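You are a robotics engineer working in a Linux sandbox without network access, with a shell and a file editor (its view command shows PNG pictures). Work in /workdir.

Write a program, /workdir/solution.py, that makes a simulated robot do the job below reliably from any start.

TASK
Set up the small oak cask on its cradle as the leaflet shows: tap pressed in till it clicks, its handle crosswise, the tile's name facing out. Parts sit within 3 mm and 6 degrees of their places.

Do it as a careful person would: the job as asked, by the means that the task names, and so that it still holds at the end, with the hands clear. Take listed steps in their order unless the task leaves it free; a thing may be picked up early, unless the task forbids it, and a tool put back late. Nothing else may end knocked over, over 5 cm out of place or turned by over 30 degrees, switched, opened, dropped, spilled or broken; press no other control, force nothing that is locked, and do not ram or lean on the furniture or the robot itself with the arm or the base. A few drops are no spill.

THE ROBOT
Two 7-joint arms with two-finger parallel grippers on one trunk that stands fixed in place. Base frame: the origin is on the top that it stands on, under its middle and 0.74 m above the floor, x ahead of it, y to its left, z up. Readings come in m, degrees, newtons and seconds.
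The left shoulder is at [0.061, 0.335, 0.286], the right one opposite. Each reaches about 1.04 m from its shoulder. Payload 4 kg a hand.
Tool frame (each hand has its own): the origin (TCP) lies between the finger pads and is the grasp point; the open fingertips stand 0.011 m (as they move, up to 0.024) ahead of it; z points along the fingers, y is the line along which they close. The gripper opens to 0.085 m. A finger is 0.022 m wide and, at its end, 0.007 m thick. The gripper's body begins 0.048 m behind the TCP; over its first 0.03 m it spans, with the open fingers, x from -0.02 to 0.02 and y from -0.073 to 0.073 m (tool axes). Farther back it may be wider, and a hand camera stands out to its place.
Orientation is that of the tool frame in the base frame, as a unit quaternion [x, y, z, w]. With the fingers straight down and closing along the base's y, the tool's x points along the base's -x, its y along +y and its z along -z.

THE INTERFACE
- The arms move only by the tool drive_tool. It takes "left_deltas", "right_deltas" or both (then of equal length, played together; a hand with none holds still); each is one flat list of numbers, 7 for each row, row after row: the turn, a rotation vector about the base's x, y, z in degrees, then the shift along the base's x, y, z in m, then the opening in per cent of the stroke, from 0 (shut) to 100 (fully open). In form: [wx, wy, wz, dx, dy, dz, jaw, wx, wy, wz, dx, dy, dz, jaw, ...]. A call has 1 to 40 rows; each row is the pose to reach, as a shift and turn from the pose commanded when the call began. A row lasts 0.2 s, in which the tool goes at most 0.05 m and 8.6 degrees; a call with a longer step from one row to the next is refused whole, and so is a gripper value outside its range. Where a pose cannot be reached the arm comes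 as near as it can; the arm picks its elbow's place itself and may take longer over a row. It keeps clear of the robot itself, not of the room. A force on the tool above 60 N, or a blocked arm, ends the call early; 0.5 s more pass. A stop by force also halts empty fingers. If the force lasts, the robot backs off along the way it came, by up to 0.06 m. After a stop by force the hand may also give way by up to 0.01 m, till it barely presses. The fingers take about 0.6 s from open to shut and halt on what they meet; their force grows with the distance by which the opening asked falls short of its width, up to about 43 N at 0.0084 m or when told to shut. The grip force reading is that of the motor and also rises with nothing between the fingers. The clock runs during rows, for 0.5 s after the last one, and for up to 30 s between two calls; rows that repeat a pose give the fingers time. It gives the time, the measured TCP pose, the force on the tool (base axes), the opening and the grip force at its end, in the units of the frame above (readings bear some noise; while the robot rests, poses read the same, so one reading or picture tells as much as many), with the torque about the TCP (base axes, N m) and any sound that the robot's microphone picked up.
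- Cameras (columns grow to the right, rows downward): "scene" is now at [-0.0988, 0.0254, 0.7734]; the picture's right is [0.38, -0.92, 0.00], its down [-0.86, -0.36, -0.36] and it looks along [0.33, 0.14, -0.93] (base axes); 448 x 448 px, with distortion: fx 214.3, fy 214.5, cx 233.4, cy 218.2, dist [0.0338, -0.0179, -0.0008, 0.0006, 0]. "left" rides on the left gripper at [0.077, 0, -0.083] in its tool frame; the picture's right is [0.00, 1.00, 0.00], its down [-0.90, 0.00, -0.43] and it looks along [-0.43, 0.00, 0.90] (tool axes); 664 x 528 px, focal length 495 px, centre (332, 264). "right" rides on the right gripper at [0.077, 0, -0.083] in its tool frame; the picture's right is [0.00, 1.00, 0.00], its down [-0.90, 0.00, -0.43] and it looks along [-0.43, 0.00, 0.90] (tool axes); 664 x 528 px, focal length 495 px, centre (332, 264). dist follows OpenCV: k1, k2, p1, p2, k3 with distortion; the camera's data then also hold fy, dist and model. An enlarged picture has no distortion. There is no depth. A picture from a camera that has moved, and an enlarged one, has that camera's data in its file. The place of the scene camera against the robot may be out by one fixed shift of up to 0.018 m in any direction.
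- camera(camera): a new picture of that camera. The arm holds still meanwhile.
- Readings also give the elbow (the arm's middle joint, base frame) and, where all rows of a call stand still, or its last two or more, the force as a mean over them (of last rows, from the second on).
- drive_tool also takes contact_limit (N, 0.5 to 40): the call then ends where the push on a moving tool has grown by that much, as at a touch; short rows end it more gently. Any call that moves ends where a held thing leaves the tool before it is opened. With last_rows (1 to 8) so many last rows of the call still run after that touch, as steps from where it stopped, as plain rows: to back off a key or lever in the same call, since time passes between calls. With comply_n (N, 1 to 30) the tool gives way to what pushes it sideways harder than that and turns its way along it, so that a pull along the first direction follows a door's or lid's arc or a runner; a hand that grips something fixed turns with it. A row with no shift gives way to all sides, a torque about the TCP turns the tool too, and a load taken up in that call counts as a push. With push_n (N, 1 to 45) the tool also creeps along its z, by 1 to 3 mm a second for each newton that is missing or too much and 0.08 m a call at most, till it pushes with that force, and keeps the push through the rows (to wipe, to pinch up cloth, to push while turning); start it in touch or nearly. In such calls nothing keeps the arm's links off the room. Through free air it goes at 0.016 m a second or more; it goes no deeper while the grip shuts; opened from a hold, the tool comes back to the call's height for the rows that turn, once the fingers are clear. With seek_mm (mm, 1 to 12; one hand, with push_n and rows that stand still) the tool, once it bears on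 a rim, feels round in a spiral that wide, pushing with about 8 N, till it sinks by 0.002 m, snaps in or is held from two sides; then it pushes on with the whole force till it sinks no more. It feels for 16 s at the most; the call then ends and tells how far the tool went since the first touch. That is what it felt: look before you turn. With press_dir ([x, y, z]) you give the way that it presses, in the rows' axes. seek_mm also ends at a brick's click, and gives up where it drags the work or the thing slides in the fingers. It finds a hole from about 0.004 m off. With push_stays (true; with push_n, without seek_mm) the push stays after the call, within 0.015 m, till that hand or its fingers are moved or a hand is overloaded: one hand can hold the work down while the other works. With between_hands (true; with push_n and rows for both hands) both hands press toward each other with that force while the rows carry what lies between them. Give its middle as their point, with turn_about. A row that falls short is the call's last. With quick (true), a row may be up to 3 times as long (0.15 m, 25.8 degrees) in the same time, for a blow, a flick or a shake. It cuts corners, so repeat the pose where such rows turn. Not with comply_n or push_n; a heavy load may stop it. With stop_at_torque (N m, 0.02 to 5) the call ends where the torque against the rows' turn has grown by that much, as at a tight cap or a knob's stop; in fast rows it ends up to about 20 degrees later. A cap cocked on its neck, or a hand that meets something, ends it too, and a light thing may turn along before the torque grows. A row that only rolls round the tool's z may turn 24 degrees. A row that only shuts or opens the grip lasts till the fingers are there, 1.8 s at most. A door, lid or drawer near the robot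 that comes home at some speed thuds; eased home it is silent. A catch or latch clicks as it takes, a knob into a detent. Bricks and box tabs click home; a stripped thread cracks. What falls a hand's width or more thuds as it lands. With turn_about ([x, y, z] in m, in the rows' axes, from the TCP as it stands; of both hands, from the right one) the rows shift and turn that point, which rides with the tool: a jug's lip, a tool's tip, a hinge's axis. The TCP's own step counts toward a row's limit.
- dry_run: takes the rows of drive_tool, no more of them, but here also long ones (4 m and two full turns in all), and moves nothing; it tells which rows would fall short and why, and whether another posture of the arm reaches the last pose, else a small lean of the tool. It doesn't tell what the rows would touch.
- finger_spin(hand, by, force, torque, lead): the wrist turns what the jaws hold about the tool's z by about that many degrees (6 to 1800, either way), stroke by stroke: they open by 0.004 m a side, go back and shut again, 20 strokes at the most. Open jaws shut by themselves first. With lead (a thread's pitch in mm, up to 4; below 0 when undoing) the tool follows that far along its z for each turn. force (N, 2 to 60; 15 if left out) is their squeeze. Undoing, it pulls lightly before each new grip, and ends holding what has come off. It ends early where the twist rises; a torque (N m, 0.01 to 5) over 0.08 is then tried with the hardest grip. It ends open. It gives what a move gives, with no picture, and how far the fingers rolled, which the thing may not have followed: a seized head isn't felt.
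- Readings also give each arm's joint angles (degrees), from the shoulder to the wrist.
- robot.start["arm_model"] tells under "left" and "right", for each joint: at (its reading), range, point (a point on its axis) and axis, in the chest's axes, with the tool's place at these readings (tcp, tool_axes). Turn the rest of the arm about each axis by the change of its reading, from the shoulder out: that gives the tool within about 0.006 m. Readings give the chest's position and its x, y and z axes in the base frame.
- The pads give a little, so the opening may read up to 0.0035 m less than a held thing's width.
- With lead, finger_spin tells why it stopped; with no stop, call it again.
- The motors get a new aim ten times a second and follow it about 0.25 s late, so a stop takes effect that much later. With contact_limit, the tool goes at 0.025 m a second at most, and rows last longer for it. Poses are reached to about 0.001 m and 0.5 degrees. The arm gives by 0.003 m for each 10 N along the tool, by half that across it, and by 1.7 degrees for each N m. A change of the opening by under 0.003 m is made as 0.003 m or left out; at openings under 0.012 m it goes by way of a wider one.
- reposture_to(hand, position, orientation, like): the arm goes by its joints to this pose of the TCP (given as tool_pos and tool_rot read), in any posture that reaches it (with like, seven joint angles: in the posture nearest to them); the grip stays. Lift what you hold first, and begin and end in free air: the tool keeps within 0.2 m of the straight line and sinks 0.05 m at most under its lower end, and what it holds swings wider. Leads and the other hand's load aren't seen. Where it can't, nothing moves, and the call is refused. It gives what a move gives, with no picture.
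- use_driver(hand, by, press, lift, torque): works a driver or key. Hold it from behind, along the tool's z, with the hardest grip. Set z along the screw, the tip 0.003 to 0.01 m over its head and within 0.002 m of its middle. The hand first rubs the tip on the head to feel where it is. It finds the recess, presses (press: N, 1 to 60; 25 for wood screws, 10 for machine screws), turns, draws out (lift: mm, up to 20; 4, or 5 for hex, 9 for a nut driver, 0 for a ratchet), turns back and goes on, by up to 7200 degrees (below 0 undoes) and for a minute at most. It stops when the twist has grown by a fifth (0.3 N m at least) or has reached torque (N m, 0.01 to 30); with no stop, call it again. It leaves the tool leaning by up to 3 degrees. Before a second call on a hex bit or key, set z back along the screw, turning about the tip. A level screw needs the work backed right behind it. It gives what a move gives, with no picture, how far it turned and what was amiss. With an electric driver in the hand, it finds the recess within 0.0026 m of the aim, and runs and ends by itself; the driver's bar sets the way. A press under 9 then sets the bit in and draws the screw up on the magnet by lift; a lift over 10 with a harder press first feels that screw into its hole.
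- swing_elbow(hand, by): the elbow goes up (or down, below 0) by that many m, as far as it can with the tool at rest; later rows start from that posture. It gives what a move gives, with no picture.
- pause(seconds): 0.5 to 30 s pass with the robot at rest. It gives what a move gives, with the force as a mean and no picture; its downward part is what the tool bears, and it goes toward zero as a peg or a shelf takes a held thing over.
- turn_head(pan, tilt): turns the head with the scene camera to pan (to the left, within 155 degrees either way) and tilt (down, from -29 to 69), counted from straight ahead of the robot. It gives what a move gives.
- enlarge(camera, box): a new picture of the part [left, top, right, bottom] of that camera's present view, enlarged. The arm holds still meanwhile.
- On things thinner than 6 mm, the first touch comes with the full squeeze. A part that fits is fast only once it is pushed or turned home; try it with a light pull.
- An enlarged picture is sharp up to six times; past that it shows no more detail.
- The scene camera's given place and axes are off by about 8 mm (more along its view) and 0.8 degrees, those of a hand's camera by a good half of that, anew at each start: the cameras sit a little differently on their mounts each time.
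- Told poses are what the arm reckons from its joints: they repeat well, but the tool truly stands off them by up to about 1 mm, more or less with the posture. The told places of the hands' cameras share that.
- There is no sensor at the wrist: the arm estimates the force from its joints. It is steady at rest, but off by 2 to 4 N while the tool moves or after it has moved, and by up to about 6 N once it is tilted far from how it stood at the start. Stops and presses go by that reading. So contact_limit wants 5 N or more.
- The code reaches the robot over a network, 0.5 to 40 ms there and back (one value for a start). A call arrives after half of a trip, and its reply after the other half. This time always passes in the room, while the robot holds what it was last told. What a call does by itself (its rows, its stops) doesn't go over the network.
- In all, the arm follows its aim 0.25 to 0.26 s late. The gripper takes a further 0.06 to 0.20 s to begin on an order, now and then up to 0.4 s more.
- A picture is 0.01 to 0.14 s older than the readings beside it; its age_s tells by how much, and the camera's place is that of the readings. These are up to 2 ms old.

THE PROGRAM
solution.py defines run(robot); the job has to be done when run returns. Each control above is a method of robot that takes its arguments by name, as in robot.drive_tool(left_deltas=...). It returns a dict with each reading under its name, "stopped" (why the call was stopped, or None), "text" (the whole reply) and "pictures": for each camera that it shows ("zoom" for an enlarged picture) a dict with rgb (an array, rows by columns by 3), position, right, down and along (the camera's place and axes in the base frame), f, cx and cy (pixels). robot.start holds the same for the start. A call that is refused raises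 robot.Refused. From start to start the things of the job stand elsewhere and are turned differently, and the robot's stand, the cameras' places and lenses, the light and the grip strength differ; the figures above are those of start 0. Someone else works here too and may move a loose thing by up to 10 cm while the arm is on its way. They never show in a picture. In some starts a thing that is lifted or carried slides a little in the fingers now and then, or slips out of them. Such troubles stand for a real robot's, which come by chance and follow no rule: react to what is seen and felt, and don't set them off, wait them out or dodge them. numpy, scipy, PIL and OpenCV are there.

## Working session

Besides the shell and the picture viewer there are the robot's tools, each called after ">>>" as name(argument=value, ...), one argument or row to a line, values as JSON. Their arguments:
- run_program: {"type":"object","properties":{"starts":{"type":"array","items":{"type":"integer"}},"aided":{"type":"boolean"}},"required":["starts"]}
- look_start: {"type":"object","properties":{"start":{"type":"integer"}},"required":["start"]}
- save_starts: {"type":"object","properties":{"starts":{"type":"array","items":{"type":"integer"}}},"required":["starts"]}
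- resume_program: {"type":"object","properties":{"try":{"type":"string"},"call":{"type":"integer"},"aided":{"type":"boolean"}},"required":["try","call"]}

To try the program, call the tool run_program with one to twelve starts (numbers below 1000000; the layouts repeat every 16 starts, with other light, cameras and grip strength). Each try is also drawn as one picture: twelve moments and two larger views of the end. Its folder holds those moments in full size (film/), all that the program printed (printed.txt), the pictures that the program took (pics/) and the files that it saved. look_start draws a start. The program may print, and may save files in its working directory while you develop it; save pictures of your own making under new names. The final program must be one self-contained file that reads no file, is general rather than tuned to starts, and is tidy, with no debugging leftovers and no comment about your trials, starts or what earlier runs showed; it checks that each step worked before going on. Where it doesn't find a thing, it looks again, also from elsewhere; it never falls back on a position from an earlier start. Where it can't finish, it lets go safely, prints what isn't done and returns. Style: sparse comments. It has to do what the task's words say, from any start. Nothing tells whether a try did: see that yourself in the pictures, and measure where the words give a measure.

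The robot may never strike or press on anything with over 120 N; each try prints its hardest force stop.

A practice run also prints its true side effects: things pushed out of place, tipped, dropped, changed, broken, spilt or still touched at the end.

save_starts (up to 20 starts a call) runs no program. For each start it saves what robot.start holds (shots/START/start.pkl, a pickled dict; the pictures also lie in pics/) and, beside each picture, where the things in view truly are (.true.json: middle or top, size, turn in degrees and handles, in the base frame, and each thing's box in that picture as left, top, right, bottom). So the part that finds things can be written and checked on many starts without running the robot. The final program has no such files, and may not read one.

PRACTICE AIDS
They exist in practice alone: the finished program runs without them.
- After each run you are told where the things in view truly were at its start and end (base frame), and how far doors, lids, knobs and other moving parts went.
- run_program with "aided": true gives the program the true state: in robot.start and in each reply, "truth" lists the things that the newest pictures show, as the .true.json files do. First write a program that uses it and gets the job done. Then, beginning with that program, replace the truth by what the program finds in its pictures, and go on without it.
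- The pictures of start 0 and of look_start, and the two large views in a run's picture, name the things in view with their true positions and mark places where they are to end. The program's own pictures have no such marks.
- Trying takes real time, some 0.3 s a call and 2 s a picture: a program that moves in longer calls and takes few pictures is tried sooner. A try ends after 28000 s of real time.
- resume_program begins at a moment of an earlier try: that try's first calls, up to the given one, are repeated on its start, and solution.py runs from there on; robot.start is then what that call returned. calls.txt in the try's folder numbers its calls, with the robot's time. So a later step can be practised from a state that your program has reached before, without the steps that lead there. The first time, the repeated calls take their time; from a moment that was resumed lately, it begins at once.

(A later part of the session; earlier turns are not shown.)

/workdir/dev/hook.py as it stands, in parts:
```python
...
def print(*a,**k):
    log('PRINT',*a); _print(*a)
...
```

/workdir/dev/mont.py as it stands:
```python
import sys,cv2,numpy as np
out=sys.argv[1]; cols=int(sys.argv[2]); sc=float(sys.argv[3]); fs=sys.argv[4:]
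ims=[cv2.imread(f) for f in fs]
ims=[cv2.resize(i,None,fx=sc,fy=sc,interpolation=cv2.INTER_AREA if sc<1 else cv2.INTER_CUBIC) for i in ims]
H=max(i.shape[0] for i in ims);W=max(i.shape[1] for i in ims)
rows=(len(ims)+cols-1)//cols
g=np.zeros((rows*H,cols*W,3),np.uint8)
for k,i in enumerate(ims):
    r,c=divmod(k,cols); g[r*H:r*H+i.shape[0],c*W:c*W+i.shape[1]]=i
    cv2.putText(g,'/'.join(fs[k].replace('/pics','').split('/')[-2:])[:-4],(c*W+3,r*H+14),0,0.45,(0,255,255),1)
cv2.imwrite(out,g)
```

>>> run_program(
  starts=[264,265,266,267,268,269,270,271,272,273,274,275],
)

```text
start 264: the program ran to its end; ended at 426 s after 215 calls; force stops 0; side effects: none; picture: runs/073_start264/film.png
truly, at the start (base frame, m): cask cradle middle [0.256, 0.102, 0.042], turned 90.0 degrees; name tile middle [0.128, -0.191, 0.034], turned 74.0 degrees; drip cup middle [0.297, -0.136, 0.015], turned 106.0 degrees; small oak cask middle [0.061, 0.172, 0.074], turned -158.0 degrees; tap handle middle [0.274, 0.403, 0.032], turned 128.0 degrees; cask bung middle [0.241, 0.447, 0.031], turned 128.0 degrees; vent peg middle [0.149, -0.119, 0.033], turned 74.0 degrees; wooden tap middle [0.325, 0.338, 0.028], turned -142.0 degrees; tap holder middle [0.286, 0.387, 0.012], turned 128.0 degrees; tile holder middle [0.137, -0.162, 0.012], turned 74.0 degrees
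truly, at the end (base frame, m): cask cradle middle [0.256, 0.103, 0.042], turned 90.0 degrees; name tile middle [0.323, 0.071, 0.034], turned 90.0 degrees; drip cup middle [0.236, 0.187, 0.027], turned 106.0 degrees; small oak cask middle [0.235, 0.071, 0.118], turned 180.0 degrees; tap handle middle [0.236, 0.187, 0.108], turned -90.0 degrees; cask bung middle [0.235, 0.071, 0.181], turned 120.0 degrees; vent peg middle [0.236, 0.071, 0.199], turned 60.0 degrees; wooden tap middle [0.235, 0.16, 0.084], turned 180.0 degrees; tap holder middle [0.286, 0.387, 0.012], turned 128.0 degrees; tile holder middle [0.137, -0.162, 0.012], turned 74.0 degrees
The cask is set up.

start 265: the program ran to its end; ended at 425 s after 217 calls; force stops 0; side effects: none; picture: runs/073_start265/film.png
truly, at the start (base frame, m): cask cradle middle [0.306, 0.152, 0.042], turned 90.0 degrees; name tile middle [0.113, -0.098, 0.034], turned 86.0 degrees; drip cup middle [0.36, -0.033, 0.015], turned 127.0 degrees; small oak cask middle [0.078, 0.157, 0.074], turned -178.0 degrees; tap handle middle [0.3, 0.492, 0.032], turned 115.0 degrees; cask bung middle [0.277, 0.542, 0.031], turned 115.0 degrees; wooden tap middle [0.334, 0.417, 0.028], turned -155.0 degrees; tap holder middle [0.308, 0.474, 0.012], turned 115.0 degrees; tile holder middle [0.115, -0.069, 0.012], turned 86.0 degrees
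truly, at the end (base frame, m): cask cradle middle [0.306, 0.152, 0.042], turned 90.0 degrees; name tile middle [0.373, 0.12, 0.034], turned 89.0 degrees; drip cup middle [0.285, 0.237, 0.027], turned 129.0 degrees; small oak cask middle [0.285, 0.119, 0.118], turned 180.0 degrees; tap handle middle [0.285, 0.235, 0.107], turned 90.0 degrees; cask bung middle [0.286, 0.12, 0.181], turned 120.0 degrees; vent peg middle [0.285, 0.12, 0.199], turned 90.0 degrees; wooden tap middle [0.285, 0.208, 0.084], turned 180.0 degrees; tap holder middle [0.308, 0.474, 0.012], turned 115.0 degrees; tile holder middle [0.115, -0.069, 0.012], turned 86.0 degrees
The cask is set up.

start 266: the program ran to its end; ended at 489 s after 238 calls; force stops 0; side effects: none; picture: runs/073_start266/film.png
truly, at the start (base frame, m): cask cradle middle [0.306, 0.152, 0.042], turned 90.0 degrees; name tile middle [0.148, -0.173, 0.034], turned 110.0 degrees; drip cup middle [0.351, -0.119, 0.015], turned 103.0 degrees; small oak cask middle [0.103, 0.151, 0.074], turned -163.0 degrees; tap handle middle [0.262, 0.435, 0.032], turned 125.0 degrees; cask bung middle [0.231, 0.48, 0.031], turned 125.0 degrees; vent peg middle [0.122, -0.103, 0.033], turned 110.0 degrees; wooden tap middle [0.309, 0.366, 0.028], turned -145.0 degrees; tap holder middle [0.273, 0.418, 0.012], turned 125.0 degrees; tile holder middle [0.137, -0.145, 0.012], turned 110.0 degrees
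truly, at the end (base frame, m): cask cradle middle [0.307, 0.154, 0.042], turned 90.0 degrees; name tile middle [0.374, 0.121, 0.034], turned 89.0 degrees; drip cup middle [0.286, 0.238, 0.027], turned 106.0 degrees; small oak cask middle [0.286, 0.121, 0.118], turned -180.0 degrees; tap handle middle [0.285, 0.237, 0.108], turned -90.0 degrees; cask bung middle [0.286, 0.121, 0.181], turned 120.0 degrees; vent peg middle [0.286, 0.12, 0.199], turned 121.0 degrees; wooden tap middle [0.286, 0.209, 0.084], turned -180.0 degrees; tap holder middle [0.273, 0.417, 0.012], turned 124.0 degrees; tile holder middle [0.137, -0.145, 0.012], turned 110.0 degrees
The cask is set up.

start 267: the program ran to its end; ended at 478 s after 234 calls; force stops 0; side effects: none; picture: runs/073_start267/film.png
truly, at the start (base frame, m): cask cradle middle [0.306, 0.252, 0.042], turned 90.0 degrees; name tile middle [0.136, -0.074, 0.034], turned 96.0 degrees; drip cup middle [0.24, -0.05, 0.015], turned 96.0 degrees; small oak cask middle [0.135, 0.167, 0.074], turned 174.0 degrees; tap handle middle [0.267, 0.602, 0.032], turned 109.0 degrees; cask bung middle [0.25, 0.654, 0.031], turned 109.0 degrees; vent peg middle [0.129, 0.001, 0.033], turned 96.0 degrees; wooden tap middle [0.294, 0.524, 0.028], turned -161.0 degrees; tap holder middle [0.274, 0.583, 0.012], turned 109.0 degrees; tile holder middle [0.133, -0.044, 0.012], turned 96.0 degrees; cask chock middle [0.135, 0.167, 0.02], turned 84.0 degrees
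truly, at the end (base frame, m): cask cradle middle [0.305, 0.251, 0.042], turned 90.0 degrees; name tile middle [0.373, 0.22, 0.034], turned 91.0 degrees; drip cup middle [0.284, 0.335, 0.027], turned 96.0 degrees; small oak cask middle [0.284, 0.218, 0.118], turned -180.0 degrees; tap handle middle [0.283, 0.334, 0.108], turned 91.0 degrees; cask bung middle [0.284, 0.218, 0.181], turned 120.0 degrees; vent peg middle [0.284, 0.219, 0.199], turned 91.0 degrees; wooden tap middle [0.284, 0.306, 0.084], turned -180.0 degrees; tap holder middle [0.274, 0.583, 0.012], turned 110.0 degrees; tile holder middle [0.133, -0.044, 0.012], turned 96.0 degrees
Trying again: the cup is not where it was expected.
The cask is set up.

start 268: the program ran to its end; ended at 424 s after 218 calls; force stops 0; side effects: none; picture: runs/073_start268/film.png
truly, at the start (base frame, m): cask cradle middle [0.306, 0.153, 0.042], turned 90.0 degrees; name tile middle [0.206, -0.163, 0.034], turned 115.0 degrees; drip cup middle [0.38, -0.083, 0.015], turned 124.0 degrees; small oak cask middle [0.124, 0.184, 0.074], turned 178.0 degrees; tap handle middle [0.273, 0.486, 0.032], turned 59.0 degrees; cask bung middle [0.301, 0.533, 0.031], turned 59.0 degrees; vent peg middle [0.175, -0.095, 0.033], turned 115.0 degrees; wooden tap middle [0.231, 0.415, 0.028], turned 149.0 degrees; tile holder middle [0.193, -0.136, 0.012], turned 115.0 degrees; tap holder middle [0.263, 0.469, 0.012], turned 59.0 degrees; cask chock middle [0.124, 0.184, 0.02], turned 88.0 degrees
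truly, at the end (base frame, m): cask cradle middle [0.306, 0.152, 0.042], turned 90.0 degrees; name tile middle [0.373, 0.12, 0.034], turned 90.0 degrees; drip cup middle [0.285, 0.237, 0.027], turned 123.0 degrees; small oak cask middle [0.285, 0.12, 0.118], turned 180.0 degrees; tap handle middle [0.285, 0.236, 0.108], turned 89.0 degrees; cask bung middle [0.285, 0.12, 0.181], turned 60.0 degrees; vent peg middle [0.285, 0.119, 0.199], turned 118.0 degrees; wooden tap middle [0.285, 0.209, 0.084], turned 180.0 degrees; tap holder middle [0.263, 0.469, 0.012], turned 59.0 degrees; tile holder middle [0.193, -0.136, 0.012], turned 115.0 degrees
The cask is set up.

start 269: the program ran to its end; ended at 415 s after 215 calls; force stops 0; side effects: none; picture: runs/073_start269/film.png
truly, at the start (base frame, m): cask cradle middle [0.306, 0.153, 0.042], turned 90.0 degrees; name tile middle [0.121, -0.105, 0.034], turned 67.0 degrees; drip cup middle [0.377, -0.094, 0.015], turned 102.0 degrees; small oak cask middle [0.072, 0.163, 0.074], turned -176.0 degrees; tap handle middle [0.282, 0.439, 0.032], turned 95.0 degrees; cask bung middle [0.277, 0.494, 0.031], turned 95.0 degrees; vent peg middle [0.15, -0.036, 0.033], turned 67.0 degrees; wooden tap middle [0.29, 0.357, 0.028], turned -175.0 degrees; tap holder middle [0.284, 0.42, 0.012], turned 95.0 degrees; tile holder middle [0.132, -0.078, 0.012], turned 67.0 degrees
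truly, at the end (base frame, m): cask cradle middle [0.306, 0.153, 0.042], turned 90.0 degrees; name tile middle [0.373, 0.12, 0.034], turned 91.0 degrees; drip cup middle [0.286, 0.237, 0.027], turned 102.0 degrees; small oak cask middle [0.285, 0.12, 0.118], turned -180.0 degrees; tap handle middle [0.286, 0.236, 0.108], turned 90.0 degrees; cask bung middle [0.286, 0.119, 0.181], turned 104.0 degrees; vent peg middle [0.285, 0.119, 0.199], turned 61.0 degrees; wooden tap middle [0.285, 0.209, 0.084], turned -180.0 degrees; tap holder middle [0.284, 0.42, 0.012], turned 95.0 degrees; tile holder middle [0.132, -0.078, 0.012], turned 67.0 degrees
The cask is set up.

start 270: the program ran to its end; ended at 481 s after 242 calls; force stops 0; side effects: none; picture: runs/073_start270/film.png
truly, at the start (base frame, m): cask cradle middle [0.306, 0.153, 0.042], turned 90.0 degrees; name tile middle [0.106, -0.126, 0.034], turned 84.0 degrees; drip cup middle [0.347, -0.029, 0.015], turned 117.0 degrees; small oak cask middle [0.121, 0.162, 0.074], turned 162.0 degrees; tap handle middle [0.235, 0.466, 0.032], turned 111.0 degrees; cask bung middle [0.216, 0.517, 0.031], turned 111.0 degrees; vent peg middle [0.114, -0.052, 0.033], turned 84.0 degrees; wooden tap middle [0.264, 0.389, 0.028], turned -159.0 degrees; tap holder middle [0.242, 0.447, 0.012], turned 111.0 degrees; cask chock middle [0.121, 0.162, 0.02], turned 72.0 degrees; tile holder middle [0.109, -0.096, 0.012], turned 84.0 degrees
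truly, at the end (base frame, m): cask cradle middle [0.306, 0.152, 0.042], turned 90.0 degrees; name tile middle [0.374, 0.12, 0.034], turned 90.0 degrees; drip cup middle [0.285, 0.236, 0.027], turned 118.0 degrees; small oak cask middle [0.285, 0.118, 0.118], turned -180.0 degrees; tap handle middle [0.284, 0.235, 0.107], turned 90.0 degrees; cask bung middle [0.286, 0.118, 0.181], turned 120.0 degrees; vent peg middle [0.286, 0.118, 0.199], turned 90.0 degrees; wooden tap middle [0.285, 0.207, 0.083], turned -180.0 degrees; tap holder middle [0.242, 0.447, 0.012], turned 109.0 degrees; tile holder middle [0.109, -0.096, 0.012], turned 84.0 degrees
The cask is set up.

start 271: the program ran to its end; ended at 438 s after 219 calls; force stops 0; side effects: none; picture: runs/073_start271/film.png
truly, at the start (base frame, m): cask cradle middle [0.306, 0.253, 0.042], turned 90.0 degrees; name tile middle [0.132, -0.07, 0.034], turned 95.0 degrees; drip cup middle [0.225, 0.01, 0.015], turned 67.0 degrees; small oak cask middle [0.11, 0.17, 0.074], turned 158.0 degrees; tap handle middle [0.32, 0.534, 0.032], turned 70.0 degrees; cask bung middle [0.338, 0.586, 0.031], turned 70.0 degrees; vent peg middle [0.125, 0.005, 0.033], turned 95.0 degrees; wooden tap middle [0.291, 0.457, 0.028], turned 160.0 degrees; tap holder middle [0.313, 0.516, 0.012], turned 70.0 degrees; tile holder middle [0.129, -0.04, 0.012], turned 95.0 degrees; cask chock middle [0.11, 0.17, 0.02], turned 68.0 degrees
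truly, at the end (base frame, m): cask cradle middle [0.306, 0.253, 0.042], turned 90.0 degrees; name tile middle [0.374, 0.221, 0.034], turned 90.0 degrees; drip cup middle [0.286, 0.337, 0.027], turned 68.0 degrees; small oak cask middle [0.285, 0.22, 0.118], turned -180.0 degrees; tap handle middle [0.285, 0.337, 0.108], turned 90.0 degrees; cask bung middle [0.286, 0.22, 0.181], turned 60.0 degrees; vent peg middle [0.286, 0.221, 0.199], turned 90.0 degrees; wooden tap middle [0.286, 0.309, 0.084], turned -180.0 degrees; tap holder middle [0.312, 0.516, 0.012], turned 70.0 degrees; tile holder middle [0.129, -0.04, 0.012], turned 95.0 degrees
The cask is set up.

start 272: the program ran to its end; ended at 432 s after 221 calls; force stops 0; side effects: none; picture: runs/073_start272/film.png
truly, at the start (base frame, m): cask cradle middle [0.256, 0.152, 0.042], turned 90.0 degrees; name tile middle [0.155, -0.102, 0.034], turned 103.0 degrees; drip cup middle [0.268, -0.156, 0.015], turned 95.0 degrees; small oak cask middle [0.086, 0.16, 0.074], turned 174.0 degrees; tap handle middle [0.243, 0.448, 0.032], turned 107.0 degrees; cask bung middle [0.227, 0.5, 0.031], turned 107.0 degrees; wooden tap middle [0.268, 0.369, 0.028], turned -163.0 degrees; tap holder middle [0.249, 0.429, 0.012], turned 107.0 degrees; tile holder middle [0.148, -0.073, 0.012], turned 103.0 degrees; cask chock middle [0.086, 0.16, 0.02], turned 84.0 degrees
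truly, at the end (base frame, m): cask cradle middle [0.256, 0.151, 0.042], turned 90.0 degrees; name tile middle [0.323, 0.118, 0.034], turned 90.0 degrees; drip cup middle [0.235, 0.234, 0.027], turned 95.0 degrees; small oak cask middle [0.235, 0.117, 0.118], turned -180.0 degrees; tap handle middle [0.235, 0.233, 0.107], turned 90.0 degrees; cask bung middle [0.235, 0.118, 0.181], turned 107.0 degrees; vent peg middle [0.235, 0.118, 0.199], turned 90.0 degrees; wooden tap middle [0.235, 0.205, 0.083], turned -180.0 degrees; tap holder middle [0.249, 0.428, 0.012], turned 106.0 degrees; tile holder middle [0.148, -0.073, 0.012], turned 103.0 degrees
The cask is set up.

start 273: the program ran to its end; ended at 435 s after 222 calls; force stops 0; side effects: none; picture: runs/073_start273/film.png
truly, at the start (base frame, m): cask cradle middle [0.356, 0.203, 0.042], turned 90.0 degrees; name tile middle [0.147, -0.108, 0.034], turned 58.0 degrees; drip cup middle [0.377, -0.094, 0.015], turned 62.0 degrees; small oak cask middle [0.159, 0.125, 0.074], turned -167.0 degrees; tap handle middle [0.323, 0.578, 0.032], turned 110.0 degrees; cask bung middle [0.304, 0.629, 0.031], turned 110.0 degrees; vent peg middle [0.187, -0.045, 0.033], turned 58.0 degrees; wooden tap middle [0.352, 0.5, 0.028], turned -160.0 degrees; tap holder middle [0.33, 0.559, 0.012], turned 110.0 degrees; tile holder middle [0.163, -0.083, 0.012], turned 58.0 degrees; cask chock middle [0.159, 0.125, 0.02], turned 103.0 degrees
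truly, at the end (base frame, m): cask cradle middle [0.357, 0.203, 0.042], turned 90.0 degrees; name tile middle [0.424, 0.171, 0.034], turned 90.0 degrees; drip cup middle [0.336, 0.287, 0.027], turned 65.0 degrees; small oak cask middle [0.336, 0.171, 0.118], turned -180.0 degrees; tap handle middle [0.336, 0.287, 0.108], turned 90.0 degrees; cask bung middle [0.336, 0.171, 0.181], turned 120.0 degrees; vent peg middle [0.337, 0.171, 0.199], turned 61.0 degrees; wooden tap middle [0.336, 0.26, 0.084], turned -180.0 degrees; tap holder middle [0.33, 0.559, 0.012], turned 110.0 degrees; tile holder middle [0.163, -0.083, 0.012], turned 58.0 degrees
The cask is set up.

start 274: the program ran to its end; ended at 429 s after 219 calls; force stops 0; side effects: none; picture: runs/073_start274/film.png
truly, at the start (base frame, m): cask cradle middle [0.356, 0.202, 0.042], turned 90.0 degrees; name tile middle [0.161, -0.066, 0.034], turned 127.0 degrees; drip cup middle [0.385, 0.01, 0.015], turned 82.0 degrees; small oak cask middle [0.132, 0.156, 0.074], turned -147.0 degrees; tap handle middle [0.267, 0.537, 0.032], turned 111.0 degrees; cask bung middle [0.247, 0.588, 0.031], turned 111.0 degrees; wooden tap middle [0.297, 0.46, 0.028], turned -159.0 degrees; tap holder middle [0.274, 0.518, 0.012], turned 111.0 degrees; tile holder middle [0.142, -0.042, 0.012], turned 127.0 degrees; cask chock middle [0.132, 0.156, 0.02], turned 123.0 degrees
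truly, at the end (base frame, m): cask cradle middle [0.355, 0.203, 0.042], turned 90.0 degrees; name tile middle [0.422, 0.17, 0.034], turned 90.0 degrees; drip cup middle [0.335, 0.288, 0.027], turned 85.0 degrees; small oak cask middle [0.334, 0.171, 0.118], turned 180.0 degrees; tap handle middle [0.334, 0.288, 0.108], turned 90.0 degrees; cask bung middle [0.334, 0.171, 0.181], turned 120.0 degrees; vent peg middle [0.334, 0.172, 0.199], turned 120.0 degrees; wooden tap middle [0.334, 0.26, 0.084], turned 180.0 degrees; tap holder middle [0.274, 0.518, 0.012], turned 111.0 degrees; tile holder middle [0.142, -0.042, 0.012], turned 127.0 degrees
The cask is set up.

start 275: the program ran to its end; ended at 431 s after 218 calls; force stops 0; side effects: none; picture: runs/073_start275/film.png
truly, at the start (base frame, m): cask cradle middle [0.356, 0.202, 0.042], turned 90.0 degrees; drip cup middle [0.34, -0.105, 0.015], turned 111.0 degrees; small oak cask middle [0.164, 0.154, 0.074], turned -173.0 degrees; tap handle middle [0.196, 0.491, 0.032], turned 96.0 degrees; cask bung middle [0.19, 0.546, 0.031], turned 96.0 degrees; wooden tap middle [0.204, 0.409, 0.028], turned -174.0 degrees; tile holder middle [0.21, -0.035, 0.012], turned 73.0 degrees; tap holder middle [0.198, 0.472, 0.012], turned 96.0 degrees; cask chock middle [0.164, 0.154, 0.02], turned 97.0 degrees
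truly, at the end (base frame, m): cask cradle middle [0.355, 0.202, 0.042], turned 90.0 degrees; name tile middle [0.423, 0.17, 0.034], turned 90.0 degrees; drip cup middle [0.335, 0.287, 0.027], turned 111.0 degrees; small oak cask middle [0.334, 0.169, 0.118], turned 180.0 degrees; tap handle middle [0.334, 0.285, 0.107], turned 90.0 degrees; cask bung middle [0.335, 0.17, 0.181], turned 90.0 degrees; vent peg middle [0.334, 0.17, 0.199], turned 58.0 degrees; wooden tap middle [0.335, 0.258, 0.084], turned 180.0 degrees; tap holder middle [0.198, 0.471, 0.012], turned 96.0 degrees; tile holder middle [0.21, -0.035, 0.012], turned 73.0 degrees
The cask is set up.
```

```bash
cd /workdir && python3 - <<'EOF'
import numpy as np
R={264:[(256,103),(323,71,34),(236,187,27),(235,71,118),(236,187,108),(235,71,181),(236,71,199),(235,160,84)],
265:[(306,152),(373,120,34),(285,237,27),(285,119,118),(285,235,107),(286,120,181),(285,120,199),(285,208,84)],
266:[(307,154),(374,121,34),(286,238,27),(286,121,118),(285,237,108),(286,121,181),(286,120,199),(286,209,84)],
267:[(305,251),(373,220,34),(284,335,27),(284,218,118),(283,334,108),(284,218,181),(284,219,199),(284,306,84)],
268:[(306,152),(373,120,34),(285,237,27),(285,120,118),(285,236,108),(285,120,181),(285,119,199),(285,209,84)],
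269:[(306,153),(373,120,34),(286,237,27),(285,120,118),(286,236,108),(286,119,181),(285,119,199),(285,209,84)],
270:[(306,152),(374,120,34),(285,236,27),(285,118,118),(284,235,107),(286,118,181),(286,118,199),(285,207,83)],
271:[(306,253),(374,221,34),(286,337,27),(285,220,118),(285,337,108),(286,220,181),(286,221,199),(286,309,84)],
272:[(256,151),(323,118,34),(235,234,27),(235,117,118),(235,233,107),(235,118,181),(235,118,199),(235,205,83)],
273:[(357,203),(424,171,34),(336,287,27),(336,171,118),(336,287,108),(336,171,181),(337,171,199),(336,260,84)],
274:[(355,203),(422,170,34),(335,288,27),(334,171,118),(334,288,108),(334,171,181),(334,172,199),(334,260,84)],
275:[(355,202),(423,170,34),(335,287,27),(334,169,118),(334,285,107),(335,170,181),(334,170,199),(335,258,84)]}
for s,(c,*p) in R.items():
    c=np.r_[c,0]; tile,cup,cask,handle,bung,peg,tap=map(np.array,p)
    e=dict(tile=tile-c-(67.5,-32.5,34),cup=cup-c-(-20.5,84,27),cask=cask-c-(-20.5,-32.5,118),tap=tap-cask-(0,88.5,-34),handle=handle-cask-(0,116.5,-10),bung=bung-cask-(0,0,63),peg=peg-bung-(0,0,18))
    print(s,max((round(float(np.linalg.norm(v)),1),k) for k,v in e.items()))
EOF
python3 dev/mont.py dev/m.png 4 0.5 $(for s in $(seq 264 275); do ls runs/073_start$s/pics/*_left.png | tail -1; done); md5sum solution.py runs/073_start275/solution.py runs/071_start252/solution.py
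```

```text
264 (1.1, 'handle')
265 (1.4, 'bung')
266 (1.1, 'handle')
267 (1.6, 'tile')
268 (1.1, 'cup')
269 (1.4, 'bung')
270 (1.6, 'cask')
271 (1.1, 'tap')
272 (1.6, 'cask')
273 (1.0, 'peg')
274 (1.1, 'cup')
275 (1.4, 'bung')
0e688935413caf0c2d172c4c624e46bf  solution.py
0e688935413caf0c2d172c4c624e46bf  runs/073_start275/solution.py
0e688935413caf0c2d172c4c624e46bf  runs/071_start252/solution.py
```

View /workdir/dev/m.png

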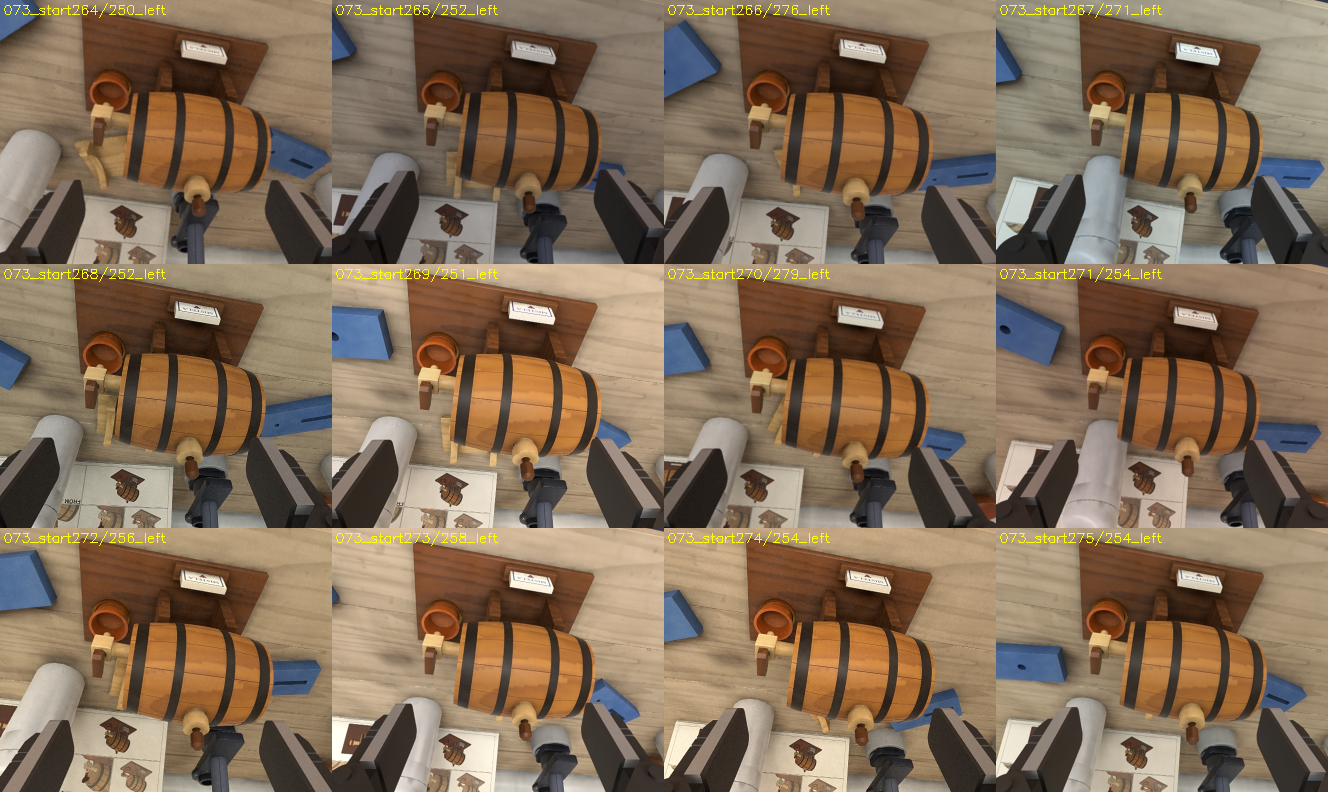

